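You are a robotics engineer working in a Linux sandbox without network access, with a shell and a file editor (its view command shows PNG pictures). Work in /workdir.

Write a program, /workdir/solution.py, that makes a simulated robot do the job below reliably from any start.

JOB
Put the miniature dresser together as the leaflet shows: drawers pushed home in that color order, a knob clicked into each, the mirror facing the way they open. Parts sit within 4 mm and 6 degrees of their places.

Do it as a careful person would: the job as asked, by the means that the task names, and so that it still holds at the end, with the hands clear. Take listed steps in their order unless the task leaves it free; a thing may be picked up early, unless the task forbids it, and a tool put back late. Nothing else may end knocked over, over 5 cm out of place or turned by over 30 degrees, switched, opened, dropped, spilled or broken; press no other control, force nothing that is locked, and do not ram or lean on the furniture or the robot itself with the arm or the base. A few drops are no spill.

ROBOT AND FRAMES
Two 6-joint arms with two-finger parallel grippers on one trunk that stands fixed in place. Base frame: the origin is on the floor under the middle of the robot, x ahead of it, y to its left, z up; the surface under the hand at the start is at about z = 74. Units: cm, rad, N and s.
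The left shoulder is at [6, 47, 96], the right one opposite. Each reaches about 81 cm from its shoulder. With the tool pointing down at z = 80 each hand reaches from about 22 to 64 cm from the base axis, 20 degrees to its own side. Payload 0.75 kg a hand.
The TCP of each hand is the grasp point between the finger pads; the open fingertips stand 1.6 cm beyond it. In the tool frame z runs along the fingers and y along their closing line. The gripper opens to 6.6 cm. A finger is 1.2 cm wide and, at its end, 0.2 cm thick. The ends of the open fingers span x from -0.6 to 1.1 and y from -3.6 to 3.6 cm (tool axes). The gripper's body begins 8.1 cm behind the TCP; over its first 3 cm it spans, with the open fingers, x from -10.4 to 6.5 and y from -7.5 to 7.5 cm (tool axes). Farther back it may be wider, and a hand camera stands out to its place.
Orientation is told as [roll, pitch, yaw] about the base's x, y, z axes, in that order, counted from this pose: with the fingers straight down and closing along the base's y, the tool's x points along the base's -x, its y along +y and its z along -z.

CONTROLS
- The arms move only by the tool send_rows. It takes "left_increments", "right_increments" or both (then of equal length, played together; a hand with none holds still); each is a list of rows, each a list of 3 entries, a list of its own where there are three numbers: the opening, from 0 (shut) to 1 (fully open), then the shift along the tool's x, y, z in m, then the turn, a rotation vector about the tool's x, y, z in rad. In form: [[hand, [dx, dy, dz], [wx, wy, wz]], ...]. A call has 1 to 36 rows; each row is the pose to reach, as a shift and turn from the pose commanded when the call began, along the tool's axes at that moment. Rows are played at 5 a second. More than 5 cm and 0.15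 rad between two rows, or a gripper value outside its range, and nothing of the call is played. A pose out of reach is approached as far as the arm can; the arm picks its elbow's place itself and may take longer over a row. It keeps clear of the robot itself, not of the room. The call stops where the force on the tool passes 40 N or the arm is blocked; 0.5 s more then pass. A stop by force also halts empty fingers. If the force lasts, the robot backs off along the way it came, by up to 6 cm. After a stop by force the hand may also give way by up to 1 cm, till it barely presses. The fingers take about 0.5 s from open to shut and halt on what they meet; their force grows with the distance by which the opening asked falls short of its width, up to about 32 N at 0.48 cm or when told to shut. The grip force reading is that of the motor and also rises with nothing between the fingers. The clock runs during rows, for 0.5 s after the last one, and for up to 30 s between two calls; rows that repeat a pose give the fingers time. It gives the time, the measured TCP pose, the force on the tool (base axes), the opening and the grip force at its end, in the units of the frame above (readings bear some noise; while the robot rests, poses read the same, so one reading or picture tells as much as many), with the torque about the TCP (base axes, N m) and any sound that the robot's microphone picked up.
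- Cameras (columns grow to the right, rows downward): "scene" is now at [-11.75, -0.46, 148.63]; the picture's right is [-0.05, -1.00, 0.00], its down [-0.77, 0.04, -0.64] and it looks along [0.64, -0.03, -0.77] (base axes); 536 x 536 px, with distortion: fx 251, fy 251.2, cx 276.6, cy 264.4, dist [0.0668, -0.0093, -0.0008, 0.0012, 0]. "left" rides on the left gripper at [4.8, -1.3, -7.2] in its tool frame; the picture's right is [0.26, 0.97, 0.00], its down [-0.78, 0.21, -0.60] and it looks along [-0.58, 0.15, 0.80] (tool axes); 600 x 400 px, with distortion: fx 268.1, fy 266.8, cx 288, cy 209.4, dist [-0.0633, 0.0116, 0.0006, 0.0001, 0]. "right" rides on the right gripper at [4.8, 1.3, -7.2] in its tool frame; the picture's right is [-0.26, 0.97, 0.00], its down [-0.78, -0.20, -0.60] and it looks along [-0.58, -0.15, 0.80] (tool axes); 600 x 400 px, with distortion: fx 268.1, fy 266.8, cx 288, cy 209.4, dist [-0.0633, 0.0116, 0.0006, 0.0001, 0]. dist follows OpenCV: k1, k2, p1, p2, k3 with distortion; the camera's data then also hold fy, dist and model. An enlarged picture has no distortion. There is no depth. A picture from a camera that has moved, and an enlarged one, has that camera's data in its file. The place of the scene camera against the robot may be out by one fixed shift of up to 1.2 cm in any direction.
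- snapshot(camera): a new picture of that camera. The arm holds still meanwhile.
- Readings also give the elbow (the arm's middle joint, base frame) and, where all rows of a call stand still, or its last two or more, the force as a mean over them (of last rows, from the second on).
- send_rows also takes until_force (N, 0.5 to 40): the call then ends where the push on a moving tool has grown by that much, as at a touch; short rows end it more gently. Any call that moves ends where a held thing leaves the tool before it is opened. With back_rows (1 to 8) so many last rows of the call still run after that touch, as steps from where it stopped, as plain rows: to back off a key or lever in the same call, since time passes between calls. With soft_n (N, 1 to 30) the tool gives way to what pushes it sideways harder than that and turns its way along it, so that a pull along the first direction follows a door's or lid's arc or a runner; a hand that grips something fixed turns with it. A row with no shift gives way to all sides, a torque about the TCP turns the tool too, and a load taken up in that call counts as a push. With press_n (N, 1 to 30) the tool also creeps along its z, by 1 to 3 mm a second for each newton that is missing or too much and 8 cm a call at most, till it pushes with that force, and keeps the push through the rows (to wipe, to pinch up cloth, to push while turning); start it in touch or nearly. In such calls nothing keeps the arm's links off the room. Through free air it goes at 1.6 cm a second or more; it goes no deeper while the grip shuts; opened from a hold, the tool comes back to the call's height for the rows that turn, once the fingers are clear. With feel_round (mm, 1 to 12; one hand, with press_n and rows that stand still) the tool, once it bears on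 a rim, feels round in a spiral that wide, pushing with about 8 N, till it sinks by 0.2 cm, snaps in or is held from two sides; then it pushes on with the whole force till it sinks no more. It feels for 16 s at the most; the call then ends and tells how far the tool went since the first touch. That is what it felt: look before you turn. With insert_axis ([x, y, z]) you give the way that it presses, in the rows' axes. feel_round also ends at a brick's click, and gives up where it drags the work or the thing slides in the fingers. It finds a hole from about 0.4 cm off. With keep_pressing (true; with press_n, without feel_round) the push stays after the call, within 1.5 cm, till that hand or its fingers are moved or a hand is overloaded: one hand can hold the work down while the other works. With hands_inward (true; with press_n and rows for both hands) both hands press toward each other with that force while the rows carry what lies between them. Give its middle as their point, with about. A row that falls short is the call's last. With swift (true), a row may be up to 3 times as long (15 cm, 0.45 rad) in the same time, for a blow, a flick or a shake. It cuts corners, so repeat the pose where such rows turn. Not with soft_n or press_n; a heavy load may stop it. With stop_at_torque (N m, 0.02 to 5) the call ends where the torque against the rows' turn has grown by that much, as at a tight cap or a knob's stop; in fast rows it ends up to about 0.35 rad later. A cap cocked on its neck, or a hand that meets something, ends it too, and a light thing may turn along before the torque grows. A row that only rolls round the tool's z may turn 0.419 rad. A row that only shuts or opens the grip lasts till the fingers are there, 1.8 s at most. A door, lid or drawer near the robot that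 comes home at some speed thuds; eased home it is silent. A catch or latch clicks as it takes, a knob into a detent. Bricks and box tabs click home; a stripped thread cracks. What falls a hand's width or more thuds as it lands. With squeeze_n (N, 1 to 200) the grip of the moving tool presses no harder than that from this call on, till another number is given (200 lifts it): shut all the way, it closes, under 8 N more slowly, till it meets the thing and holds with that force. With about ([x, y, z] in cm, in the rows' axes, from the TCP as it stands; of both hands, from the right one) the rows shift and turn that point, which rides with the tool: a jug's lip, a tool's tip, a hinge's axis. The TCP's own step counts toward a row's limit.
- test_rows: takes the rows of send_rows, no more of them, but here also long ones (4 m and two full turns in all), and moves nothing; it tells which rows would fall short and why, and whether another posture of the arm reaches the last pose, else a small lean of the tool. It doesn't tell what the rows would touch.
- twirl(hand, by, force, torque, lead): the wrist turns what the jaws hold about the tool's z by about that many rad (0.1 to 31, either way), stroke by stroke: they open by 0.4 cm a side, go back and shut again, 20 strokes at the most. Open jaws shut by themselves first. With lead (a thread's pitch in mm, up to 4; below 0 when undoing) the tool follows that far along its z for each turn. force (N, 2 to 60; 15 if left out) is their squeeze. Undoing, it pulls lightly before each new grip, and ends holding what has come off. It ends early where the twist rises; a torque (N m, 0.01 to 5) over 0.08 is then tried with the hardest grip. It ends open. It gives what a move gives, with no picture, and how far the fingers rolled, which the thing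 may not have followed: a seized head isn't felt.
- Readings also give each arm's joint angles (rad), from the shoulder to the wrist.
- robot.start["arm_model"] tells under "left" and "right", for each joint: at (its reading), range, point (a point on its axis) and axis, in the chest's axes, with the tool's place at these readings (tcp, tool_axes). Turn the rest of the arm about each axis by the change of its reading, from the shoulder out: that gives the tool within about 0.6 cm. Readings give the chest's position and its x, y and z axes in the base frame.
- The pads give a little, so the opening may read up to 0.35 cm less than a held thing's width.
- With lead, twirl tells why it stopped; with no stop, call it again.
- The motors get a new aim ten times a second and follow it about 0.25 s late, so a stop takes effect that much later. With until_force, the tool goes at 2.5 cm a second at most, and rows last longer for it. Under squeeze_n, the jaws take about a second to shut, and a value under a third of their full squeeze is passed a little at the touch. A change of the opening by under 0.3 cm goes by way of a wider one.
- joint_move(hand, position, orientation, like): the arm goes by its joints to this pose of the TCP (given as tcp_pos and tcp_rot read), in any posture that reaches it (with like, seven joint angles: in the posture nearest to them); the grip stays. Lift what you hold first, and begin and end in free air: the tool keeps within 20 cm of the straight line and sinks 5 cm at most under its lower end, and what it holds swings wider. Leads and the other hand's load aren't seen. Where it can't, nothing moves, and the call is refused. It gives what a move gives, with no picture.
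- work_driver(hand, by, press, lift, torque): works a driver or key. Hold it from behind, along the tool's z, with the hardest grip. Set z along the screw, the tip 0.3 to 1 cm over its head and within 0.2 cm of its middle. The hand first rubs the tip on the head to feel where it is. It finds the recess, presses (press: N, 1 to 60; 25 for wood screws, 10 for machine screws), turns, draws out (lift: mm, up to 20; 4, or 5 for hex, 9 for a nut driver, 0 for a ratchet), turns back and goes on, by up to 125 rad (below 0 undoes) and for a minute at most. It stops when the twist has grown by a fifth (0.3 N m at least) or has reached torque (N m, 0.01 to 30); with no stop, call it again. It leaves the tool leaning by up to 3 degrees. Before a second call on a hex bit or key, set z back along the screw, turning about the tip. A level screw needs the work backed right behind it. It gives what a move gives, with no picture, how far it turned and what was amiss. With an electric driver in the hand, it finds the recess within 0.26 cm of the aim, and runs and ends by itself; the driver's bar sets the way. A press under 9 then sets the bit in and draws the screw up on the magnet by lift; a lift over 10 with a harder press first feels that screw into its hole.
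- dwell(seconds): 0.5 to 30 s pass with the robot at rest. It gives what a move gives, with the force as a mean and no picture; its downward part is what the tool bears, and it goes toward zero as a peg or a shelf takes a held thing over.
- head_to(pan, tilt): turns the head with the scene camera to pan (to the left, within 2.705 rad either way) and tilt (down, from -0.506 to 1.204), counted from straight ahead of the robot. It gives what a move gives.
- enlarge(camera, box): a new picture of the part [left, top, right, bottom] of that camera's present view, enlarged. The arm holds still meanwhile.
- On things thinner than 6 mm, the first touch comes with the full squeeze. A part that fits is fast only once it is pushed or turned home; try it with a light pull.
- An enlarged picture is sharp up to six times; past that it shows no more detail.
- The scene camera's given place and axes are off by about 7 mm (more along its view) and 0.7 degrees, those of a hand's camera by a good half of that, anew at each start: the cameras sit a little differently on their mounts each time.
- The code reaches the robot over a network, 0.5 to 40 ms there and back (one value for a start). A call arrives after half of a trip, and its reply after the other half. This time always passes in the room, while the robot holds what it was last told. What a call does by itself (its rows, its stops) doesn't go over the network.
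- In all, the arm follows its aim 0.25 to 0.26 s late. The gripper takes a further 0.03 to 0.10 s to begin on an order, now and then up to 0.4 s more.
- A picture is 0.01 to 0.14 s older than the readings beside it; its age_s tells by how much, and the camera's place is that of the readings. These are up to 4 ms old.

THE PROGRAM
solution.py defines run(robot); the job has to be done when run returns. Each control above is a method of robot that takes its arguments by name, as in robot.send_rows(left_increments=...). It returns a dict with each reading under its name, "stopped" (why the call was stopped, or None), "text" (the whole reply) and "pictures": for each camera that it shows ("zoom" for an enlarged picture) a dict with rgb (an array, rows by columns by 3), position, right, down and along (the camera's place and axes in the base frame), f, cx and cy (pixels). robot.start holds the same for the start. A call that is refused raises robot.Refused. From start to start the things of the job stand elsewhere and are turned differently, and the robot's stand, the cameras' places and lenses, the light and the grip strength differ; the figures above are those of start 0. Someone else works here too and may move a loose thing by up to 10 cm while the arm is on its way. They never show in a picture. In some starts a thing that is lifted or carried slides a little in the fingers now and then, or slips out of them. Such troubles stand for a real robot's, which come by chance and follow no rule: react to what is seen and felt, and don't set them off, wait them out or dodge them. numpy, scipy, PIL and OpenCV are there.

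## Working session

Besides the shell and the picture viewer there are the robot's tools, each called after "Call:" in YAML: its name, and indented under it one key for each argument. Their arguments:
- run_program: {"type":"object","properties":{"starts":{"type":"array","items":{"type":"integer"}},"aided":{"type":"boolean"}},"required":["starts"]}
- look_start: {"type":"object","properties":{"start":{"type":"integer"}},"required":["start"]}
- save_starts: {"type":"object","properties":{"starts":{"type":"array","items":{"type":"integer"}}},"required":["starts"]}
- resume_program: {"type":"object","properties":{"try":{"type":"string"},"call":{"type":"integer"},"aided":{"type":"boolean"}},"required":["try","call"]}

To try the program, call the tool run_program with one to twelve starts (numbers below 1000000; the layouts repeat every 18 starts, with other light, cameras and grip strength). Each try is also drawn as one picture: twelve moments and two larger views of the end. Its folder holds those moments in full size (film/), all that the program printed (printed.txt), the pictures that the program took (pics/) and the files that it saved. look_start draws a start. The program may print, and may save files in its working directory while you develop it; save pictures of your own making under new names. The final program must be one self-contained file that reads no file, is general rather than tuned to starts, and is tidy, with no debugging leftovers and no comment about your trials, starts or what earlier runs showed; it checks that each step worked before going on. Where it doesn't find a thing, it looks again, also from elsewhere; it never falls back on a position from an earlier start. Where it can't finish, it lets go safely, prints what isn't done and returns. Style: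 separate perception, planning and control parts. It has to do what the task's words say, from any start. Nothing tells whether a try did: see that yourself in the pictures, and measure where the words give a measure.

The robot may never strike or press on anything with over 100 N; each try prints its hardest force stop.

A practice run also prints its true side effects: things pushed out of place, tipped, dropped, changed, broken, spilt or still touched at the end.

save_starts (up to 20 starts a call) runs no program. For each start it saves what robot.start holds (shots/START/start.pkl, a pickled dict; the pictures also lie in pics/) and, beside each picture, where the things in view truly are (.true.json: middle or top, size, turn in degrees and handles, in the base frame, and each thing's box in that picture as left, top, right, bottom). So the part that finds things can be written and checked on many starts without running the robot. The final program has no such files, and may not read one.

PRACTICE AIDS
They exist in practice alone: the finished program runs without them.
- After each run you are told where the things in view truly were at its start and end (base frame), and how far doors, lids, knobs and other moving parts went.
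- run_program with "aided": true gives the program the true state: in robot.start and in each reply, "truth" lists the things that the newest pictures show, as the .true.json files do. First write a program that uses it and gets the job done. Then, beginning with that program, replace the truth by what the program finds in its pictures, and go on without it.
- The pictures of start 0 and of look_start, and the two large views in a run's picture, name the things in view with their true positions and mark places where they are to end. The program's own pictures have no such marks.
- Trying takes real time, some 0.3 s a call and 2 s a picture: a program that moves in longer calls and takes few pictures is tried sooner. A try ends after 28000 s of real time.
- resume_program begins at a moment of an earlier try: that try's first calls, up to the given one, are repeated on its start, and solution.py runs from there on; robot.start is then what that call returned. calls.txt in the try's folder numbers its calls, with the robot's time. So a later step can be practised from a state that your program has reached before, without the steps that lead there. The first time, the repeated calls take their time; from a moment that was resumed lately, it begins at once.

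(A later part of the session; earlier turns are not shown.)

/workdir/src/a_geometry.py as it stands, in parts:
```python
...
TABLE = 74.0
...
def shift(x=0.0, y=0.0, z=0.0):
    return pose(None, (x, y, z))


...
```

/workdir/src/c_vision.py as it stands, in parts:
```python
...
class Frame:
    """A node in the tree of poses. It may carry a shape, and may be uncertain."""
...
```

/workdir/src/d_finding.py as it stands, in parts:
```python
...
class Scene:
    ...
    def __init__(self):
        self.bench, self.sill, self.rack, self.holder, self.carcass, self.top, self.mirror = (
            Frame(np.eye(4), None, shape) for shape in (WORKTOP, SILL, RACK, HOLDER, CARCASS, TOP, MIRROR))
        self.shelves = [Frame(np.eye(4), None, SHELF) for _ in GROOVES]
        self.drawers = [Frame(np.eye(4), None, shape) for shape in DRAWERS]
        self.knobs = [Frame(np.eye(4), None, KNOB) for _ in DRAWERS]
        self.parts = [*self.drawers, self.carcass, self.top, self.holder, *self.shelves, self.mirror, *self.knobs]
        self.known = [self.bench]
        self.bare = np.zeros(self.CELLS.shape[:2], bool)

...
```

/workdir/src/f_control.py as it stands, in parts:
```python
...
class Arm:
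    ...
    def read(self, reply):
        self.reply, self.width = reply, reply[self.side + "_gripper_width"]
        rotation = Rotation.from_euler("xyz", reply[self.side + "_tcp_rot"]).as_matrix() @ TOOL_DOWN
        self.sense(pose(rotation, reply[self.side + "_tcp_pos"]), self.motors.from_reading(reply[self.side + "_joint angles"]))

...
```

```bash
cd /workdir; cat src/f_control.py; cat dev/vt.py
```

```text
# ======================================================================================
# Control: the arms and the cameras
# ======================================================================================

class Setback(Exception):
    """A step did not go as planned; the scene has to be looked at anew."""


class Calibration(Kinematics):
    """Where the hand truly is for given joint readings, learnt from its camera by a Kalman filter.

    The state holds the joints' offsets, a shift of the shoulder, an offset at the fingertips and a
    local error, which fades as the arm moves on.
    """

    JOINTS, BASE, TIP, LOCAL = slice(0, 6), slice(6, 9), slice(9, 15), slice(15, 21)
    SPREAD = np.r_[0.02, 0.02, 0.02, 0.045, 0.045, 0.045, 1.0, 1.0, 0.4, [0.12] * 3, [0.008] * 3, [0.14] * 3, [0.006] * 3]

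    def __init__(self, side, chest):
        super().__init__(side, chest)
        self.state, self.doubt = np.zeros(21), np.diag(self.SPREAD ** 2)

    def corrections(self):
        tip, local = self.state[self.TIP], self.state[self.LOCAL]
        return pose(turn(tip[3:]), tip[:3]), turn(local[3:]), local[:3] + self.state[self.BASE]

    def links(self, q):
        elbow, wrist, tool, axes = super().links(q + self.state[self.JOINTS])
        tip, rotation, step = self.corrections()
        tool = tool @ tip
        tool[..., :3, :3], tool[..., :3, 3] = rotation @ tool[..., :3, :3], tool[..., :3, 3] + step
        return elbow + step, wrist + step, tool, axes

    def solve(self, tool):
        tip, rotation, step = self.corrections()
        tool = np.array(tool, float)
        tool[..., :3, :3], tool[..., :3, 3] = rotation.T @ tool[..., :3, :3], tool[..., :3, 3] - step
        q = super().solve(tool @ inverse(tip))[0] - self.state[self.JOINTS]
        return q, ((q > JOINT_LOW) & (q < JOINT_HIGH)).all(-1)

    def slopes(self, q):
        return np.hstack([self.jacobian(q), np.eye(6, 3), np.kron(np.eye(2), self.tool(q)[:3, :3]), np.eye(6)])

    def covariance(self, q):
        slopes = self.slopes(q)
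        return slopes @ self.doubt @ slopes.T

    def drift(self, travel):
        """The joints have moved by so much (rad)."""
        kept = np.ones(21)
        kept[self.LOCAL] = math.exp(-travel / 0.8)
        self.state, self.doubt = self.state * kept, self.doubt * np.outer(kept, kept) + np.diag(self.SPREAD ** 2 * (1 - kept ** 2))

    def loosen(self, factor):
        """Something, such as a load, may have bent the arm by this many times the local error."""
        self.doubt[self.LOCAL, self.LOCAL] += np.diag((factor * self.SPREAD[self.LOCAL]) ** 2)

    def observe(self, q, tool, covariance):
        """Take over a fit that began from this filter's own pose and covariance."""
        expected = self.covariance(q)
        gain = self.doubt @ self.slopes(q).T @ np.linalg.inv(expected)
        self.state = self.state + gain @ difference(tool, self.tool(q))
        self.state[self.LOCAL] += difference(tool, self.tool(q))
        self.doubt = self.doubt - gain @ (expected - covariance) @ gain.T


class Servos:
    """How far each joint stays behind its aim, from weight and friction; refined after every free move."""

    # Per joint (mrad): friction, friction per N m, sag per N m, offset.
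    PRIOR = np.array([(4.5, 0, 0, 0), (6, 1.5, -2.7, 0), (5, 1.0, -2.7, 0), (5, 0, -9, 0), (3.5, 0, -6, 0), (6, 0, 0, 0)], float)
    SPREAD = np.array([(1.5, 0, 0, 1), (2, 0.6, 0.6, 2), (2, 0.6, 0.6, 2), (2, 2, 3, 1), (1.5, 1, 2, 1), (2, 0, 0, 1)], float)

    def __init__(self, motors):
        self.motors, self.load = motors, 0.0
        self.values, self.doubts = self.PRIOR.copy(), np.array([np.diag(spread ** 2) for spread in self.SPREAD])

    def features(self, q, ways):
        elbow, wrist, tool, axes = self.motors.links(q)
        shoulder = self.motors.shoulder
        pivots, torques = np.array([shoulder, shoulder, elbow, wrist, wrist, wrist]), np.zeros(6)
        for mass, centre, joints in ((0.8, 0.2 * shoulder + 0.8 * elbow, 2), (0.7, (elbow + wrist) / 2, 3),
                                     (0.9, wrist + 9 * tool[:3, 2], 5), (self.load, tool[:3, 3], 5)):
            torques[:joints] += (axes * np.cross(centre - pivots, -0.098 * mass * Z)).sum(1)[:joints]
        return np.c_[ways, ways * np.abs(torques), torques, np.ones(6)]

    def lag(self, q, ways):
        return (self.features(q, ways) * self.values).sum(1) / 1000

    def learn(self, q, ways, lags, joints):
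        features = self.features(q, ways)
        for j in np.flatnonzero(joints):
            miss, pull = 1000 * lags[j] - features[j] @ self.values[j], self.doubts[j] @ features[j]
            if abs(miss) < 12:
                gain = pull / (features[j] @ pull + 1.5 ** 2)
                self.values[j] += gain * miss
                self.doubts[j] += np.diag(self.SPREAD[j] ** 2) * 0.003 - np.outer(gain, pull)


class Arm:
    """One arm. It is told true tool poses or joint postures, and keeps frames of its parts up to date."""

    OPEN = 6.6

    def __init__(self, robot, side):
        self.robot, self.side = robot, side
        chest = robot.start["chest position"]
        self.motors, self.model = Kinematics(side, chest), Calibration(side, chest)
        self.servos = Servos(self.motors)
        self.hand = Frame(np.eye(4), None, PALM)
        self.fingers = {way: Frame(np.eye(4), self.hand, shape) for way, shape in FINGERS.items()}
        self.limbs = [Frame(np.eye(4), None, LIMB) for _ in range(2)]
        self.q = self.motors.from_reading(robot.start[side + "_joint angles"])
        self.read(robot.start)
        self.mount = inverse(self.motors.tool(self.q)) @ camera_pose(robot.start["pictures"][side])
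        self.camera = Frame(self.mount, self.hand, LENS)
        self.bodies = [self.hand, self.camera, *self.fingers.values(), *self.limbs]
        self.aim, self.ways, self.opening = self.q.copy(), np.zeros(6), self.OPEN
        self.palette = self.held = None

    @property
    def tool(self):
        return self.hand.world

    def read(self, reply):
        self.reply, self.width = reply, reply[self.side + "_gripper_width"]
        rotation = Rotation.from_euler("xyz", reply[self.side + "_tcp_rot"]).as_matrix() @ TOOL_DOWN
        self.sense(pose(rotation, reply[self.side + "_tcp_pos"]), self.motors.from_reading(reply[self.side + "_joint angles"]))

    def sense(self, reading, coarse):
        """Take the posture from a tool pose as read, which is finer than the joint angles as read."""
        q = self.motors.solve(reading)[0]
        q = q if np.abs(q - coarse).max() < 0.02 else coarse
        self.model.drift(norm((q - self.q) * (1, 1, 1, 0.6, 0.6, 0.6)))
        self.q = q
        self.place_frames()

    def place_frames(self):
        elbow, wrist, self.hand.local, _ = self.model.links(self.q)
        for way, finger in self.fingers.items():
            finger.local = shift(y=way * self.width / 2)
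        for limb, start, end in zip(self.limbs, (self.model.shoulder, elbow), (elbow, wrist)):
            limb.local = frame(end - start, (0.01, 0.02, 1), start)

    def balls(self):
        centres, radii = arm_balls(self.model, self.q, hand_balls(self.width))
        chosen = (radii > 0) | (np.arange(len(radii)) % 10 == 4) | (np.arange(len(radii)) % 10 == 9)
        return centres[chosen], np.maximum(radii[chosen], 1.2)

    def synchronise(self):
        """Make the pose that rows count from a known one."""
        tool = self.motors.tool(self.aim)
        orientation = Rotation.from_matrix(tool[:3, :3] @ TOOL_DOWN).as_euler("xyz")
        self.read(self.robot.joint_move(hand=self.side, position=tool[:3, 3].tolist(), orientation=orientation.tolist(),
                                        like=self.motors.to_reading(self.aim).tolist()))

    def rows(self, aims):
        """Rows through these aims, with more put in where two lie too far apart; and the aims of all rows."""
        back, rows, reached = inverse(self.motors.tool(self.aim)), [], [self.aim]
        for aim in aims:
            distance, angle = gap(self.motors.tool(aim), self.motors.tool(reached[-1]))
            reached += list(np.linspace(reached[-1], aim, int(max(distance / 4.6, angle / 0.14)) + 2)[1:])
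        for tool in back @ self.motors.tool(np.array(reached[1:])):
            rows.append([min(1.0, self.opening / self.OPEN), (tool[:3, 3] / 100).tolist(), turn_vector(tool).tolist()])
        return rows, reached[1:]

    def play(self, aims, **options):
        """Send the motors through these aims. Gives the reason if the robot stopped on the way."""
        while len(aims):
            rows, aims = self.rows(aims)
            reply = self.robot.send_rows(**{self.side + "_increments": rows[:36]}, **options)
            self.aim, aims = aims[:36][-1], aims[36:]
            self.read(reply)
            if reply["stopped"]:
                self.aim, self.ways = self.q.copy(), np.zeros(6)
                return reply["stopped"]
        return None

    def aims_for(self, postures):
        """Aims that lead the joints through these postures in spite of their lag."""
        aims, last = [], self.q.copy()
        for q in postures:
            moving = np.abs(q - last) > 6e-4
            self.ways, last = np.where(moving, np.sign(q - last), self.ways), np.where(moving, q, last)
            aims.append(q + self.servos.lag(q, self.ways))
        return aims

    def follow(self, postures, free=True, **options):
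        """Move through the postures. In free air a stop is a setback, and the servos' lag is learnt."""
        postures = np.vstack([self.q, postures])
        aims = self.aims_for(postures[1:])
        stopped = self.play(aims + aims[-1:], **options)
        if stopped and free:
            raise Setback(f"the {self.side} arm stopped: {stopped}")
        if free:
            lately = postures[-1] - postures[max(0, len(postures) - 4)]
            self.servos.learn(self.q, self.ways, self.aim - self.q, lately * self.ways > 0.008)
        return stopped

    def through(self, tools, **options):
        postures, reached = self.model.solve(np.array(tools))
        if not reached.all() or np.abs(np.diff(np.vstack([self.q, postures]), axis=0)).max() > 0.8:
            raise Setback(f"the {self.side} arm cannot reach a pose")
        return self.follow(postures, **options)

    def straight(self, tool, step=2.0, **options):
        return self.through(line(self.tool, tool, step, 0.05 * step), **options)

    def nudge(self, tool, point, weights):
        """A small move toward a tool pose, by those joints that can be trusted most to make it.

        The weights (6 x 6) tell how much an error of the given point, and of the angles, matters.
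        """
        lever = np.eye(6)
        lever[:3, 3:] = -skew(point - self.tool[:3, 3])
        slopes, error = weights @ lever @ self.model.jacobian(self.q), weights @ lever @ difference(tool, self.tool)
        best = (norm(error) ** 2, np.zeros(6))
        for joints in itertools.product((False, True), repeat=6):
            columns = slopes * joints
            step = np.linalg.solve(columns.T @ columns + np.eye(6) * 0.3, columns.T @ error)
            slop = np.where(step * self.ways > 0, 0.0008, 0.0025) * np.linalg.norm(columns, axis=0)
            best = min(best, (norm(slopes @ step - error) ** 2 + norm(slop) ** 2, step), key=lambda entry: entry[0])
        step = best[1]
        if step.any():
            ways = np.where(step != 0, np.sign(step), self.ways)
            onward = self.aim + step + self.servos.lag(self.q + step, ways) - self.servos.lag(self.q, ways)
            aim = np.where(ways == self.ways, onward, self.q + step + self.servos.lag(self.q + step, ways))
            self.ways = ways
            self.play([aim, aim])
        return bool(step.any())

    def home_in(self, tool, point=None, weights=None, tolerance=0.06, tries=4):
        """Nudge till the readings show the tool at this pose."""
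        weights = np.diag([1, 1, 1, 4, 4, 4.0]) if weights is None else weights
        riding = np.zeros(3) if point is None else apply(inverse(self.tool), point)
        for _ in range(tries):
            error = np.r_[apply(tool, riding) - apply(self.tool, riding), difference(tool, self.tool)[3:]]
            if norm(weights @ error) < tolerance or not self.nudge(tool, apply(self.tool, riding), weights):
                break

    def set_fingers(self, opening, squeeze=200):
        """Open or shut the fingers and wait till they rest."""
        self.opening = opening
        for _ in range(3):
            before = self.width
            self.play([self.aim], squeeze_n=squeeze)
            if abs(self.width - before) < 0.1 or abs(self.width - opening) < 0.15:
                break


def camera_pose(picture):
    return pose(Rotation.from_matrix(np.c_[picture["right"], picture["down"], picture["along"]]).as_matrix(), picture["position"])


class Eyes:
    """Takes pictures, and brings the scene and the arms' calibration into line with them."""

    HEAD = (0.0, 0.9)
    FIELD = np.array([(x, y, TABLE) for x in (20, 62) for y in (-46, 46)] + [(56, 0, TABLE + 24), (15, 0, TABLE)], float)

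    def __init__(self, robot, scene, arms):
        self.robot, self.scene, self.arms = robot, scene, arms
        self.robot_bodies = [body for arm in arms for body in arm.bodies]
        self.lenses = dict(robot.start["pictures"])
        self.camera = self.palette = None

    def scenery(self):
        return self.scene.known + self.robot_bodies

    def box(self, name, camera, points, margin):
        """The corners of these points' patch in a camera's plain picture."""
        lens, local = self.lenses[name], apply(inverse(camera.world), points)
        plane = local[:, :2] / np.maximum(local[:, 2:], 1)
        radial = np.minimum((plane ** 2).sum(1, keepdims=True), 1.5)
        pixels = plane * (1 + lens["dist"][0] * radial + lens["dist"][1] * radial ** 2) * lens["f"] + (lens["cx"], lens["cy"])
        return pixels.min(0) - margin, pixels.max(0) + margin

    def enlarged(self, name, low, high, most=6.0):
        size = np.array(self.lenses[name]["rgb"].shape[1::-1])
        half = size / 2 * np.clip(((high - low) / size).max(), 1 / most, 1)
        middle = np.clip((low + high) / 2, half, size - half)
        return self.robot.enlarge(camera=name, box=[int(v) for v in np.rint(np.r_[middle - half, middle + half])])["pictures"]["zoom"]

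    def face_bench(self):
        self.robot.head_to(pan=self.HEAD[0], tilt=self.HEAD[1])
        self.robot.dwell(seconds=0.6)
        self.camera = Frame(camera_pose(self.robot.snapshot(camera="scene")["pictures"]["scene"]))

    def panorama(self):
        low, high = self.box("scene", self.camera, self.FIELD, 4)
        side = high[1] - low[1]
        lefts = np.linspace(low[0], high[0] - side, math.ceil((high[0] - low[0]) / (0.96 * side)))
        view = View(stitch([self.enlarged("scene", np.array([left, low[1]]), np.array([left + side, high[1]])) for left in lefts]), self.camera)
        if self.palette is None:
            spots = np.stack(np.meshgrid(np.arange(25, 50), np.arange(-35, 36), [TABLE]), -1).reshape(-1, 1, 3)
            self.palette = Palette.of_bench(view.sample(view.project(spots)[0])[:, 0])
        view.palette = self.palette
        return view

    def close_up(self, points):
        return View(self.enlarged("scene", *self.box("scene", self.camera, points, 5)), self.camera, self.palette)

    def hand_view(self, arm, points=None):
        if points is None:
            picture = self.robot.snapshot(camera=arm.side)["pictures"][arm.side]
        else:
            picture = self.enlarged(arm.side, *self.box(arm.side, arm.camera, points, 25), most=2.5)
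        arm.sense(camera_pose(picture) @ inverse(arm.mount), arm.q)
        view = View(picture, arm.camera)
        grid = pixel_grid((8, 8), view.size - 8, 16).reshape(-1, 2)
        bench = (cast(arm.camera.world[:3, 3], view.rays(grid), self.scenery())[2] == BENCH) & (self.scene.room_at(view.on_level(grid, TABLE)) > 1.5)
        palette = Palette.of_bench(view.sample(grid[bench, None])[:, 0]) if bench.sum() > 60 else None
        arm.palette = view.palette = palette or arm.palette
        return view

    def survey(self):
        """Look over the whole bench with the scene camera."""
        scene, view = self.scene, self.panorama()
        if scene.rack in scene.known:
            scene.check(view, self.robot_bodies)
            scene.search(view, self.robot_bodies, unusual=True)
        elif scene.find_rack(view, self.robot_bodies):
            scene.search(view, self.robot_bodies)
            scene.adjust(view, self.robot_bodies)
            for rider in (scene.mirror, *scene.shelves):
                rider.attach(None)
        scene.map_bench(view, self.robot_bodies)

    def find_fingers(self, arm):
        """Measure where the hand's camera sits from how it sees the fingers."""
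        view = self.hand_view(arm)
        fingers = list(arm.fingers.values())
        freedom = Freedom(arm.camera, 0.25, 0.35, pivot=arm.camera.world[:3, 3])
        fit = Fit([view], fingers, [freedom], fingers).run((20, 10, 6))
        if fit.match()[0] < 0.5:
            fit.set(0 * fit.values)

    def look(self, arm, freedoms=(), close=None, detail=None):
        """Fit the hand, and other free frames, to the hand's camera and perhaps to the scene camera's close-up.

        `close` and `detail` are the points that the scene camera and the hand's camera are to enlarge.
        """
        views = [self.hand_view(arm, detail)] + ([self.close_up(close)] if close is not None else [])
        for slack in (0.25, 4.0):
            arm.model.loosen(slack)
            hand = Freedom(arm.hand, covariance=arm.model.covariance(arm.q), pivot=arm.tool[:3, 3])
            fit = Fit(views, self.scene.anchors(), [hand, *freedoms], self.scenery()).solve()
            if fit.match(view=views[0])[0] > 0.55:
                arm.model.observe(arm.q, arm.tool, hand.root @ fit.covariance[:6, :6] @ hand.root.T)
                arm.place_frames()
                return fit
            fit.set(0 * fit.values)
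        return None
# dev tools for vision tests
import pickle,json,time,sys,glob,os
for _f in ('src/a_geometry.py','src/b_shapes.py','src/c_vision.py','src/d_finding.py','src/e_planning.py','src/f_control.py','dev/shapes_par.py'): exec(compile(open('/workdir/'+_f).read(),_f,'exec'))
np.set_printoptions(precision=2,suppress=True,linewidth=170)
if os.path.exists('/workdir/dev/dims.json'): D.update(json.load(open('/workdir/dev/dims.json')))
def campose(p): return pose(Rotation.from_matrix(np.c_[p['right'],p['down'],p['along']]).as_matrix(),p['position'])
def loadpic(path):
    j=json.load(open(path[:-4]+'.json')); j['rgb']=cv2.imread(path)[...,::-1].copy(); return j
def from_truth(things,S):
    B=[]
    for t in things:
        n=t['name']; c=np.array(t['centre']); R=turn(Z*np.radians(t.get('yaw',0)))
        key=[k for k,w in (('carcass','miniature'),('top','dresser top'),('shelf','shelf'),('mirror','mirror'),('knob','knob'),('cream','cream d'),('green','green d'),('teal','teal d'),('blue','blue d')) if w in n]
        if not key: continue
        k=key[0]
        if k=='shelf': R=R@turn(-X*np.pi/2)
        if k in ('cream','green','teal','blue'): R=R@turn(-X*np.pi/2)
        if k=='carcass' and t['tilt']>45: R=R@turn(-X*np.radians(t['tilt']))
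        if k=='knob' and t['tilt']>20:
            if t['tilt']<170: continue
            R=R@turn(X*np.pi)
        B.append(Frame(pose(R,c-R@S[k].centre),None,S[k]))
        if k=='mirror':
            B.append(Frame(shift(c[0]+8.88,c[1],74),None,S['rack'])); B.append(Frame(shift(c[0]+1,c[1]-14.5,74),None,S['holder']))
    return B
def draw(view,bodies,scenery,sc=1,gain=1.3):
    im=cv2.resize(np.clip(view.image[...,::-1]*gain,0,255).astype(np.uint8),None,fx=sc,fy=sc,interpolation=cv2.INTER_CUBIC)
    for b in bodies:
        o=Outline(view,b,scenery)
        if not len(o.edge): continue
        o.measure(4); q=(np.minimum(o.strength/.5,1)*np.exp(-.5*(o.found/1.2)**2)).max(1)
        for p,n,l,g in zip(o.pixels,o.across,o.length,q):
            t=n[::-1]*(1,-1)*l*.3; f=lambda v:tuple(int(x) for x in ((v+.5)*sc-.5)*16)
            cv2.line(im,f(p-t),f(p+t),(0,255,0) if g>.45 else (255,0,255),1,cv2.LINE_AA,4)
    return im
def sheet(ims,cols,out='/workdir/v/a.png',sc=1):
    H=max(i.shape[0] for i in ims); W=max(i.shape[1] for i in ims)
    ims=[cv2.copyMakeBorder(i,0,H-i.shape[0],0,W-i.shape[1],0) for i in ims]
    while len(ims)%cols: ims.append(np.zeros((H,W,3),np.uint8))
    im=np.vstack([np.hstack(ims[i:i+cols]) for i in range(0,len(ims),cols)])
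    cv2.imwrite(out,cv2.resize(im,None,fx=sc,fy=sc,interpolation=cv2.INTER_AREA))
S0=dict(carcass=CARCASS,top=TOP,mirror=MIRROR,knob=KNOB,shelf=SHELF,rack=RACK,holder=HOLDER,bench=make(D)['bench'],**{d.name:d for d in DRAWERS})
def simple_hand():
    P=[]
    for s in (-1,1):
        P.append(Piece([(x,s*y,1.8) for x,y in ((-.9,3.0),(1.3,3.0),(1.3,3.9),(-.9,3.9))],[(x,s*y,-6) for x,y in ((-3.6,3.3),(3.4,3.3),(3.4,6.3),(-3.6,6.3))],ROBOT))
    return Shape('hand',P)
def tr_of(s):
    L=[t for f in glob.glob(f'/workdir/shots/{s}/pics/*.true.json') for t in json.load(open(f))['things']]
    p=f'/workdir/runs/006_start{s}/survey.pkl'; out=[]
    if os.path.exists(p):
        t=pickle.load(open(p,'rb'))['truth']; L+=t if isinstance(t,list) else t['things']
    for t in L:
        if not any(u['name']==t['name'] and np.linalg.norm(np.array(u['centre'])-t['centre'])<1 for u in out): out.append(t)
    return out
def dims_step(fits,D,keys,make=make,prior=.15,reach=4,blurs=(1.5,1.1)):
    """one GN step on shared dims; each fit has own freedoms (eliminated by Schur)"""
    S=make(D); Sp=[make(dict(D,**{k:D[k]+.01})) for k in keys]
    H=np.eye(len(keys))/prior**2; g=np.zeros(len(keys))
    for F in fits:
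        for b in F.scenery:
            if b.name in S: b.shape=S[b.name]
        F.polish()
        if not F.linearise(reach,False): continue
        cols=[]
        for o in F.outlines:
            W=o.body.world; c=np.zeros((len(o.edge),len(keys)))
            for j,s in enumerate(Sp):
                if o.body.name not in s: continue
                a,b=s[o.body.name].edges[:2]
                if len(a)!=len(o.body.shape.edges[0]): continue
                p=a[o.edge]+o.share[:,None]*(b-a)[o.edge]
                if abs(p-o.points).max()>1e-9: c[:,j]=((o.view.project(apply(W,p))[0]-o.pixels)*o.across).sum(1)/.01
            cols.append(c)
        C=np.vstack(cols); sup,miss=F.support(np.zeros((1,len(F.values))),blurs[0]); sup=sup[0]**2; tot=sup.sum(1); pull=(sup*miss[0]).sum(1)/(tot+1e-9); w=.3*F.weight*tot/(tot+.04)
        A=F.slopes; Haa=(A.T*w)@A+np.eye(A.shape[1]); Hac=(A.T*w)@C; ga=A.T@(w*pull)-F.values; Q=np.linalg.solve(Haa,Hac)
        H+=(C.T*w)@C-Hac.T@Q; g+=C.T@(w*pull)-Q.T@ga
    cov=np.linalg.inv(H); x=cov@g
    for k,v in zip(keys,x): D[k]=float(D[k]+v)
    return dict(zip(keys,np.sqrt(np.diag(cov))))
```

View /workdir/v/maps.png

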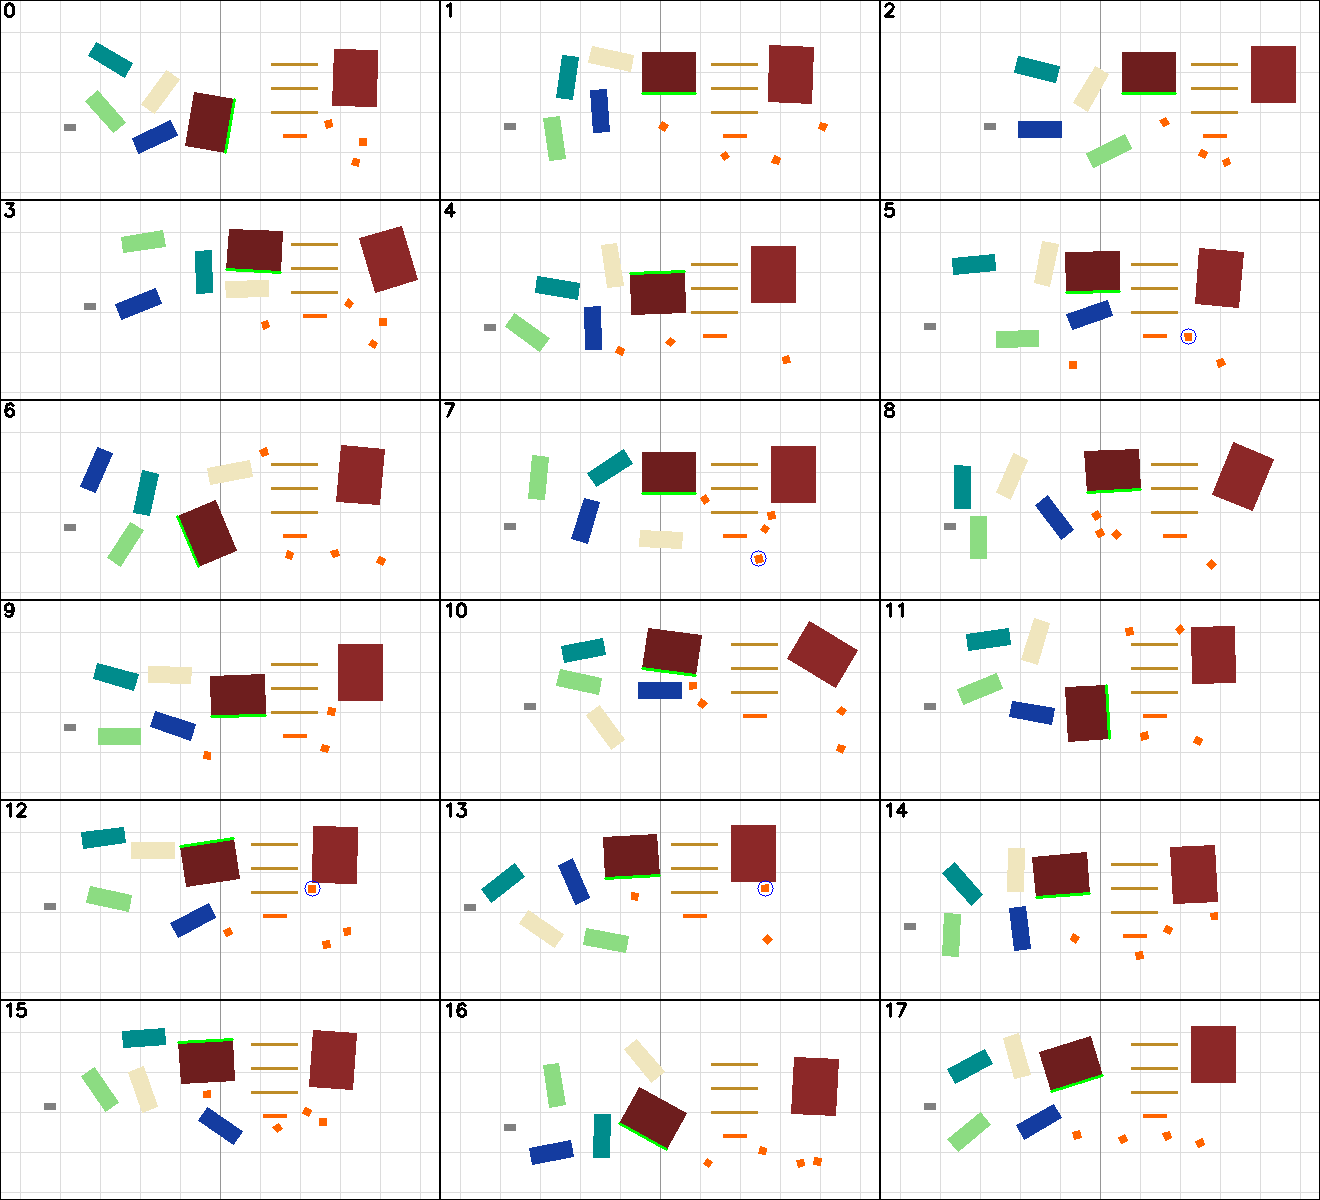

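```bash
cd /workdir; cat dev/t11.py; ls dev runs v; cat solution.py | head -60; python -c "
import pickle
s=pickle.load(open('shots/0/start.pkl','rb')); print(s.keys()); print(s['pictures']['left'].keys())"
```

```text
exec(open('/workdir/dev/vt.py').read())
ims=[]
for s in map(int,sys.argv[1:]):
    t0=time.time()
    d=pickle.load(open(f'runs/006_start{s}/survey.pkl','rb')); B=from_truth(tr_of(s),S0)
    cam=Frame(campose(d['full'])); v=View(stitch(d['tiles']),cam)
    g=pixel_grid((5,5),v.size-5,12).reshape(-1,2); P=v.on_level(g,74); k=(P[:,0]>24)&(P[:,0]<50)&(abs(P[:,1])<35)
    v.palette=Palette.of_bench(v.sample(g[k,None])[:,0])
    S=Scene(); assert S.find_rack(v,[]); S.search(v,[]); S.adjust(v,[])
    for r in S.shelves+[S.mirror]: r.attach(None)
    t1=time.time(); n=len(S.known); S.check(v,[]); S.map_bench(v,[])
    F=Fit([v],S.anchors(),[Freedom(cam,.01,.01)],S.known); F.polish()
    off=[b for b in B if b.name=='rack'][0].world[:3,3]-S.rack.world[:3,3]
    print(s,end=':')
    for p in S.parts:
        if p not in S.known: print(' %s MISSING'%p.name,end=';'); continue
        c=[b for b in B if b.name==p.name]; e=min([(norm(b.middle-p.middle-off),np.degrees(gap(b.world,p.world)[1])) for b in c])
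        if p.shape is KNOB: e=(e[0],np.degrees(np.arccos(p.world[2,2].clip(-1,1))))
        print(' %s %.2f e%.1f,%.0f'%(p.name[:3],quality(F,p),*e),end=';')
    print(' t %.1f %.1f'%(t1-t0,time.time()-t1),n-len(S.known))
    ims.append(cv2.resize((S.bare[::-1,::-1]*255).astype(np.uint8),None,fx=4,fy=4,interpolation=0)[...,None].repeat(3,2))
sheet(ims,2)
print([[u.round(3) for u,_ in sh.stances] for sh in (CARCASS,TOP,KNOB,MIRROR,DRAWERS[0])])
dev:
arm1.py
base0.py
colours.pkl
colours_n.pkl
dims.json
e1.py
e2.py
e3.py
e4.py
e5.py
e6.py
handerr.pkl
kin0.py
maps.py
mont.py
shapes_par.py
t1.py
t10.py
t10b.py
t11.py
t2.py
t3.py
t4.py
t5.py
t6.py
t7.py
t8.py
t9.py
tmp.pkl
vt.py

runs:
002_start1
003_start1
004_start1
005_start1
006_start0
006_start1
006_start2
006_start3
006_start4
006_start5
006_start6
006_start7
006_start8
007_start1
007_start7
008_start1
009_start1

v:
a.png
b.png
grid0.png
grid1.png
maps.png
import itertools
import math

import cv2
import numpy as np
from scipy.spatial import ConvexHull
from scipy.spatial.transform import Rotation

# ======================================================================================
# Geometry (centimetres and radians; poses are 4 x 4 matrices in the base frame)
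# ======================================================================================

X, Y, Z = np.eye(3)
TABLE = 74.0


def unit(v):
    v = np.asarray(v, float)
    return v / (np.linalg.norm(v, axis=-1, keepdims=True) + 1e-12)


def norm(v):
    return float(np.linalg.norm(v))


def skew(v):
    return np.array([[0, -v[2], v[1]], [v[2], 0, -v[0]], [-v[1], v[0], 0]], float)


def turn(vector):
    """Rotation matrix of a rotation vector."""
    angle = norm(vector)
    if angle < 1e-12:
        return np.eye(3)
    k = skew(np.asarray(vector) / angle)
    return np.eye(3) + math.sin(angle) * k + (1 - math.cos(angle)) * k @ k


def turn_vector(matrix):
    return cv2.Rodrigues(np.ascontiguousarray(matrix[:3, :3], float))[0].ravel()


def pose(rotation=None, position=(0, 0, 0)):
    matrix = np.eye(4)
    if rotation is not None:
        matrix[:3, :3] = rotation
    matrix[:3, 3] = position
    return matrix


def shift(x=0.0, y=0.0, z=0.0):
    return pose(None, (x, y, z))


def spin(axis, angle):
    return pose(turn(np.asarray(axis) * angle))


def inverse(matrix):
    return pose(matrix[:3, :3].T, -matrix[:3, :3].T @ matrix[:3, 3])
dict_keys(['stopped', 'text', 't', 'left_tcp_pos', 'left_tcp_rot', 'left_ft_force', 'left_moment', 'left_gripper_width', 'left_grip_force', 'left_joint angles', 'left_elbow', 'right_tcp_pos', 'right_tcp_rot', 'right_ft_force', 'right_moment', 'right_gripper_width', 'right_grip_force', 'right_joint angles', 'right_elbow', 'chest position', 'chest axes', 'head pan, tilt', 'pictures', 'arm_model'])
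dict_keys(['position', 'right', 'down', 'along', 'f', 'cx', 'cy', 'fy', 'dist', 'model', 'age_s', 'rgb'])
```

```bash
cd /workdir; ls runs/009_start1 runs/009_start1/film; cat runs/009_start1/printed.txt | tail -20; cat runs/009_start1/calls.txt | head -50; cat dev/e6.py | head -70; cat shots/0/pics/000_scene.true.json | head -c 2500
```

```text
runs/009_start1:
calls.txt
film
film.png
log.pkl
pics
printed.txt
solution.py

runs/009_start1/film:
00_0s.png
01_4s.png
02_16s.png
03_22s.png
04_30s.png
05_36s.png
06_49s.png
07_55s.png
08_60s.png
09_67s.png
10_79s.png
11_83s.png
  settle 1.53 0.031 -> 0.23 0.007
  settle 0.23 0.007 -> 0.33 0.010
knob 1.72
(array([ 1.1 ,  0.78,  1.7 , -1.96,  1.29,  2.54]), np.True_)
  settle 0.48 0.011 -> 0.33 0.008
  settle 0.33 0.008 -> 0.10 0.014
pre t 34.7 [([49.8, -2.2, 85.7], -90.0, 0, [74.0, 97.3])] tcp [40.9  -8.04 89.27] 3.99 [ 3.8  7.  -5.9]
gripped t 37.0 [([49.9, -1.2, 85.7], -89.0, 1, [74.0, 97.5])] tcp [46.11 -8.03 89.59] 0.92 [-3.81 -7.27  4.71]
weight -11.55 1.92
weight -11.18 2.03
lifted t 44.5 [([49.3, -1.6, 86.4], -88.0, 5, [74.2, 98.7])] tcp [45.81 -8.14 90.84] 0.86 [-4.96 -8.56  2.03]
half t 48.8 [([41.1, -2.1, 86.6], -86.0, 46, [74.4, 98.7])] tcp [41.48 -8.1  92.5 ] 0.86 [ -6.6 -10.2  -3.2]
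lying high t 51.4 [([36.6, -2.4, 80.3], -86.0, 89, [74.8, 85.8])] tcp [40.89 -7.93 84.82] 0.86 [-11.5 -10.9  -2.8]
down t 52.8 [([36.9, -2.3, 78.9], -86.0, 91, [73.6, 84.3])] tcp [41.35 -7.96 83.17] 0.86 [1.2 1.4 8.8]
released t 54.7 [([36.9, -2.3, 78.9], -86.0, 91, [73.6, 84.3])] tcp [41.51 -7.86 88.82] 3.96 [ 0.2 -0.3 -4.2]
empty -4.39 3.29
empty -5.4 3.58
null jm 0.7999999999999972 [41.24 -7.1  89.41]
[41.02 -7.38 88.3 ]
1 2.6 s send_rows
2 3.7 s head_to
3 3.7 s snapshot
4 10.0 s send_rows
5 11.6 s send_rows
6 12.3 s send_rows
7 13.1 s send_rows
8 14.0 s send_rows
9 15.0 s send_rows
10 16.3 s send_rows
11 18.4 s send_rows
12 19.8 s send_rows
13 20.7 s send_rows
14 22.5 s send_rows
15 30.2 s send_rows
16 31.6 s send_rows
17 33.1 s send_rows
18 34.0 s send_rows
19 34.7 s send_rows
20 34.8 s enlarge
21 36.1 s send_rows
22 37.0 s send_rows
23 37.1 s enlarge
24 39.2 s send_rows
25 41.0 s send_rows
26 42.9 s send_rows
27 44.5 s send_rows
28 44.5 s enlarge
29 46.2 s send_rows
30 48.8 s send_rows
31 48.8 s enlarge
32 51.4 s send_rows
33 51.4 s enlarge
34 52.8 s send_rows
35 52.8 s enlarge
36 53.8 s send_rows
37 54.7 s send_rows
38 54.7 s enlarge
39 54.8 s snapshot
40 56.5 s send_rows
41 58.5 s send_rows
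42 60.2 s send_rows
43 62.2 s send_rows
44 63.2 s dwell
45 64.0 s joint_move
46 66.5 s send_rows
47 66.6 s snapshot
48 66.6 s enlarge
49 69.2 s send_rows
50 69.2 s snapshot

def run(robot):
    R,L=Arm(robot,'right'),Arm(robot,'left')
    L.joints(pose(TOOL_DOWN,[26,38,110])); robot.head_to(pan=0.0,tilt=0.9)
    p=robot.snapshot(camera='scene')['pictures']['scene']
    def look(tag):
        r=zoom_at(robot,'scene',p,[40,-2,88],75); print(tag,'t',R.reply['t'],[(u['centre'],u['yaw'],u['tilt'],u['foot_top_z']) for u in truth(r,'miniature')],'tcp',R.tool[:3,3],R.width,R.force)
    # knob out of the way
    G=frame(-Z+.3*Y,X,[36.4,-.9,77.0]); R.opening=.7
    R.joints(G@shift(z=-14)); R.go(G@shift(z=-2)); R.settle(G@shift(z=-2)); R.go(G,step=1); R.grip(0); print('knob',R.width)
    R.go(shift(z=10)@G); R.go(shift(-10,-20,10)@G); R.go(shift(-10,-20,.3)@G); R.grip(.5); R.go(shift(-10,-20,18)@G)
    C=pose(turn(-Z*np.pi/2),[49.8,-2.2,74]); g=frame(Y,-Z,[5.85,-3.8,15.3])
    corners=np.array(list(itertools.product((-6.7,6.7),(-5.1,5.1),(0,23.4))))
    G=C@g; R.opening=.6
    print(R.kin.solve(G))
    R.joints(shift(-6,0,14)@G); R.go(G@shift(z=-5)); R.settle(G@shift(z=-5)); look('pre'); R.go(G,step=1.5); R.grip(0); look('gripped')
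    def at(a,x0,h):
        M=spin(Y,a)@pose(C[:3,:3]); c=apply(M,corners)
        return shift(x0-c[:,0].min(),-2.2,74+h-c[:,2].min())@M
    for k in range(2):
        R.go(shift(z=4)@G,step=1,hold=4); up=R.force[2]; R.go(shift(z=2)@G,step=1,hold=4); print('weight',up,R.force[2])
    look('lifted')
    R.go(at(0,34,2)@g,step=2)
    R.poses([at(a,34-8*a/1.57,2)@g for a in np.linspace(0,.8,10)]); look('half')
    R.poses([at(a,34-8*a/1.57,2)@g for a in np.linspace(.8,1.571,10)]); look('lying high')
    R.go(at(1.571,26,-.3)@g,step=.7); look('down'); R.grip(.6); R.go(R.tool@shift(z=-6)); look('released')
    r=robot.snapshot(camera='right'); pics=[r['pictures']['right']]
    for k in range(2):
        G=R.tool.copy(); R.go(shift(z=2)@G,step=1,hold=4); up=R.force[2]; R.go(G,step=1,hold=4); print('empty',up,R.force[2])
    t=time.time() if 0 else robot.dwell(seconds=.5)['t']
    A=R.kin.tool(R.aim); r=robot.joint_move(hand='right',position=A[:3,3].tolist(),orientation=Rotation.from_matrix(A[:3,:3]@TOOL_DOWN).as_euler('xyz').tolist()); print('null jm',r['t']-t, R.tool[:3,3]); R.take(r); print(R.tool[:3,3])
    # views of the lying carcass
    for A,pos,tg in ((R,[30,-14,98],[38,-2,82]),(R,[42,-16,98],[38,-2,82]),(L,[30,12,99],[36,-2,82]),(L,[44,12,99],[40,-2,82])):
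        d=unit(np.array(tg)-pos); z=unit(d+.25*unit(Z-d*d[2])*-1); P=frame(z,-Z,pos)
        try: A.joints(P)
        except AssertionError as e: print(e); continue
        r=robot.snapshot(camera=A.side); pics.append(dict(r['pictures'][A.side],q=A.q,side=A.side))
        r=robot.enlarge(camera=A.side,box=[150,0,450,200]); pics.append(dict(r['pictures']['zoom'],q=A.q,side=A.side))
        if pos[0]>40: A.joints(pose(TOOL_DOWN,[26,-30*A.kin.sign,108]))
    r=zoom_at(robot,'scene',p,[38,-2,80],55); pics.append(r['pictures']['zoom'])
    pickle.dump(dict(log=LOG,pics=pics,truth=r['truth']),open('log.pkl','wb'))
{"time_s": 0.0, "things": [{"name": "miniature dresser", "centre": [37.4, 2.5, 85.7], "size": [13.4, 10.2, 23.4], "yaw": -9.0, "tilt": 0, "foot_top_z": [74.0, 97.3], "box": [240, 233, 281, 311]}, {"name": "shelf board", "centre": [40.0, -18.7, 78.6], "size": [11.5, 8.9, 0.5], "yaw": -90.0, "tilt": 90, "foot_top_z": [74.2, 83.1], "box": [308, 268, 344, 284]}, {"name": "shelf board", "centre": [46.0, -18.7, 78.6], "size": [11.5, 8.9, 0.5], "yaw": -90.0, "tilt": 90, "foot_top_z": [74.2, 83.1], "box": [306, 255, 340, 271]}, {"name": "shelf board", "centre": [52.0, -18.7, 78.6], "size": [11.5, 8.9, 0.5], "yaw": -90.0, "tilt": 90, "foot_top_z": [74.2, 83.1], "box": [304, 242, 337, 259]}, {"name": "dresser top", "centre": [48.5, -33.8, 75.2], "size": [14.0, 10.9, 2.4], "yaw": -2.0, "tilt": 0, "foot_top_z": [74.0, 76.4], "box": [342, 250, 380, 280]}, {"name": "oval mirror", "centre": [34.0, -18.7, 78.3], "size": [5.8, 0.8, 8.1], "yaw": -90.0, "tilt": 0, "foot_top_z": [74.3, 82.4], "box": [320, 285, 338, 298]}, {"name": "blue drawer", "centre": [33.8, 16.3, 78.4], "size": [10.6, 4.0, 8.9], "yaw": 115.0, "tilt": 0, "foot_top_z": [74.0, 82.9], "box": [201, 279, 241, 315]}, {"name":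 "teal drawer", "centre": [53.1, 27.4, 78.4], "size": [10.6, 4.0, 8.9], "yaw": 60.0, "tilt": 0, "foot_top_z": [74.0, 82.9], "box": [179, 240, 214, 270]}, {"name": "green drawer", "centre": [40.1, 28.6, 78.4], "size": [10.6, 4.0, 8.9], "yaw": 42.0, "tilt": 0, "foot_top_z": [74.0, 82.9], "box": [170, 264, 203, 302]}, {"name": "cream drawer", "centre": [45.0, 14.9, 78.4], "size": [10.6, 4.0, 8.9], "yaw": -36.0, "tilt": 0, "foot_top_z": [74.0, 82.9], "box": [212, 251, 242, 285]}, {"name": "copper knob", "centre": [37.0, -27.2, 75.4], "size": [1.7, 1.7, 2.8], "yaw": 13.0, "tilt": 0, "foot_top_z": [74.0, 76.7], "box": [348, 285, 353, 292]}, {"name": "copper knob", "centre": [32.5, -35.7, 75.8], "size": [1.7, 1.7, 2.8], "yaw": 90.0, "tilt": 0, "foot_top_z": [74.4, 77.1], "box": [376, 294, 383, 301]}, {"name": "copper knob", "centre": [27.4, -33.9, 75.4], "size": [1.7, 1.7, 2.8], "yaw": -15.0, "tilt": 0, "foot_top_z": [74.0, 76.7], "box": [376, 309, 382, 316]}, {"name": "leaflet", "centre": [64.2, 15.3, 99.5], "size": [42.0, 13.6, 29.0], "yaw": -90.0, "tilt": 0, "foot_top_z": [85.0, 114.0], "box": [141, 136, 285, 235]}, {"name": "door key", "centre": [36.2, 37.5, 77.5], "size": [2.6, 1.5, 6.7], "yaw": -90.0, "tilt": 0, "foot_top_z": [74.2, 80.9], "box": [152, 290, 161, 298]}]}
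```

View /workdir/start0/pics/000_scene.png

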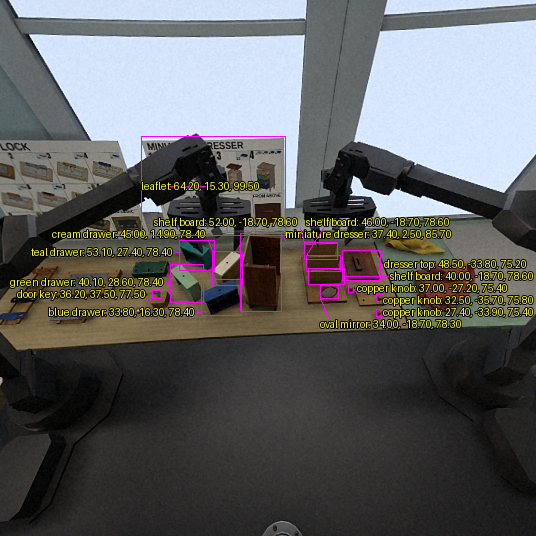

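```bash
cd /workdir; python dev/t11.py 0 1 3 5
```

```text
0: cre 0.93 e0.2,0; gre 0.82 e0.3,0; tea 0.83 e0.2,0; blu 0.78 e0.2,0; car 0.81 e0.1,0; top 0.95 e0.2,0; hol 0.96 e0.1,0; she 0.93 e0.1,0; she 0.93 e0.1,0; she 0.92 e0.1,0; mir 0.88 e0.0,0; kno 0.84 e0.1,0; kno 0.82 e0.1,0; kno 0.79 e0.1,0; knob MISSING; t 5.1 0.3 0
1: cre 0.71 e0.4,1; gre 0.83 e0.4,0; tea 0.86 e0.5,1; blu 0.80 e0.3,0; car 0.83 e0.3,0; top 0.95 e0.1,1; hol 0.96 e0.2,1; she 0.91 e0.1,1; she 0.94 e0.1,0; she 0.94 e0.1,0; mir 0.85 e0.1,1; kno 0.84 e0.2,0; kno 0.82 e0.3,0; kno 0.85 e0.2,0; kno 0.72 e0.3,0; t 5.1 0.4 0
3: cre 0.72 e0.2,1; gre 0.77 e0.5,1; tea 0.91 e0.4,1; blu 0.73 e0.5,1; car 0.85 e0.2,1; top 0.95 e0.3,1; hol 0.96 e0.3,1; she 0.92 e0.1,1; she 0.94 e0.1,1; she 0.93 e0.1,1; mir 0.82 e0.1,0; kno 0.81 e0.3,0; kno 0.78 e0.2,0; kno 0.79 e0.3,0; kno 0.71 e0.1,0; t 7.7 0.3 0
5: cre 0.81 e0.1,0; gre 0.89 e0.2,0; tea 0.84 e0.2,0; blu 0.80 e0.1,1; car 0.82 e0.1,1; top 0.92 e0.1,1; hol 0.94 e0.1,0; she 0.94 e0.1,0; she 0.93 e0.1,0; she 0.94 e0.1,0; mir 0.86 e0.1,1; kno 0.84 e0.2,0; kno 0.82 e0.1,0; knob MISSING; knob MISSING; t 3.9 0.3 0
[[array([-0.,  0.,  1.]), array([ 0.  , -1.  , -0.02]), array([ 1.  , -0.  , -0.02]), array([-1.  ,  0.  , -0.02]), array([-0.  ,  1.  , -0.02])], [array([-0.,  0.,  1.]), array([-0.  ,  0.28, -0.96]), array([-0.  ,  0.28, -0.96])], [array([-0.,  0.,  1.]), array([ 0., -0., -1.]), array([ 0.97, -0.  ,  0.25])], [array([-0., -1., -0.]), array([0., 1., 0.])], [array([-0., -1., -0.]), array([ 0., -0.,  1.]), array([-0.  , -0.04, -1.  ]), array([ 1.  , -0.01,  0.  ]), array([-1.  , -0.01, -0.  ]), array([0., 1., 0.])]]
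```

View /workdir/v/a.png

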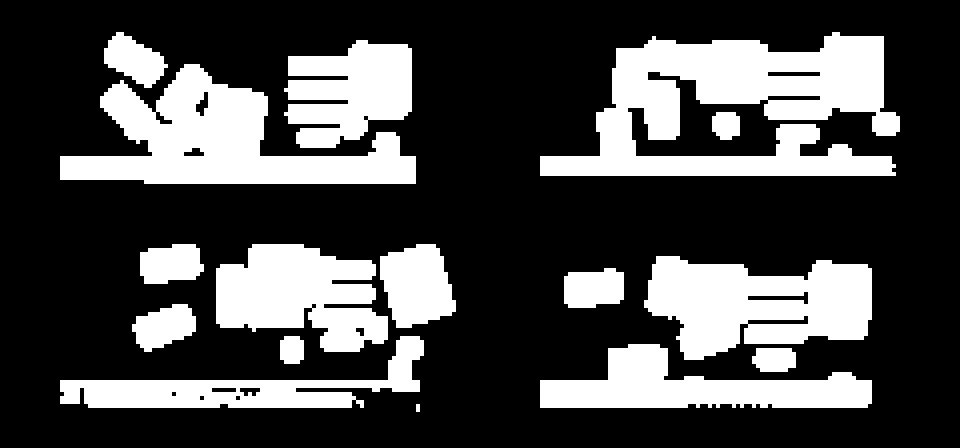

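```bash
cd /workdir; python - <<'E'
s=open('src/d_finding.py').read()
s=s.replace("Frame(np.eye(4), None, shape) for shape in (WORKTOP, SILL","Frame(shift(z=TABLE), None, shape) for shape in (WORKTOP, SILL")
open('src/d_finding.py','w').write(s)
E
python dev/t11.py 0 1 3 5 7 8 | cut -c1-330
```

```text
0: cre 0.93 e0.2,0; gre 0.82 e0.3,0; tea 0.81 e0.2,0; blu 0.77 e0.2,0; car 0.80 e0.1,0; top 0.95 e0.2,0; hol 0.96 e0.1,0; she 0.93 e0.1,0; she 0.93 e0.1,0; she 0.92 e0.1,0; mir 0.88 e0.0,0; kno 0.84 e0.1,0; kno 0.82 e0.1,0; kno 0.78 e0.1,0; knob MISSING; t 6.0 0.4 0
1: cre 0.69 e0.4,1; gre 0.83 e0.4,0; tea 0.85 e0.5,1; blu 0.80 e0.3,0; car 0.82 e0.3,0; top 0.95 e0.1,1; hol 0.96 e0.2,1; she 0.91 e0.1,1; she 0.94 e0.1,0; she 0.94 e0.1,0; mir 0.85 e0.1,1; kno 0.84 e0.2,0; kno 0.82 e0.3,0; kno 0.85 e0.2,0; kno 0.72 e0.3,0; t 7.1 0.4 0
3: cre 0.72 e0.2,1; gre 0.78 e0.5,1; tea 0.90 e0.4,1; blu 0.73 e0.5,1; car 0.85 e0.2,1; top 0.94 e0.3,1; hol 0.96 e0.3,1; she 0.92 e0.1,1; she 0.94 e0.1,1; she 0.93 e0.1,1; mir 0.82 e0.1,0; kno 0.81 e0.3,0; kno 0.78 e0.2,0; kno 0.79 e0.3,0; kno 0.71 e0.1,0; t 8.3 0.3 0
5: cre 0.80 e0.1,0; gre 0.88 e0.2,0; tea 0.83 e0.3,0; blu 0.80 e0.1,1; car 0.82 e0.1,1; top 0.92 e0.1,1; hol 0.94 e0.1,0; she 0.94 e0.1,0; she 0.92 e0.1,0; she 0.94 e0.1,0; mir 0.86 e0.1,1; kno 0.83 e0.2,0; kno 0.82 e0.1,0; knob MISSING; knob MISSING; t 4.3 0.3 0
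7: cre 0.94 e0.1,1; gre 0.88 e0.2,0; tea 0.81 e0.2,1; blu 0.82 e0.2,0; car 0.84 e0.1,0; top 0.94 e0.1,0; hol 0.96 e0.1,0; she 0.92 e0.1,0; she 0.90 e0.1,0; she 0.93 e0.1,0; mir 0.87 e0.1,1; kno 0.79 e0.1,0; kno 0.77 e0.0,0; kno 0.74 e0.2,180; kno 0.69 e0.1,0; t 6.4 0.4 0
8: cre 0.89 e0.5,1; gre 0.86 e0.4,1; tea 0.88 e0.5,1; blu 0.89 e0.3,0; car 0.87 e0.2,1; top 0.91 e0.1,0; hol 0.97 e0.1,0; she 0.94 e0.1,0; she 0.92 e0.1,1; she 0.94 e0.1,0; mir 0.88 e0.1,1; kno 0.82 e0.2,0; kno 0.88 e0.1,0; kno 0.85 e0.1,0; kno 0.82 e0.2,0; t 4.0 0.3 0
[[array([-0.,  0.,  1.]), array([ 0.  , -1.  , -0.02]), array([ 1.  , -0.  , -0.02]), array([-1.  ,  0.  , -0.02]), array([-0.  ,  1.  , -0.02])], [array([-0.,  0.,  1.]), array([-0.  ,  0.28, -0.96]), array([-0.  ,  0.28, -0.96])], [array([-0.,  0.,  1.]), array([ 0., -0., -1.]), array([ 0.97, -0.  ,  0.25])], [array([-0., -1.,
```

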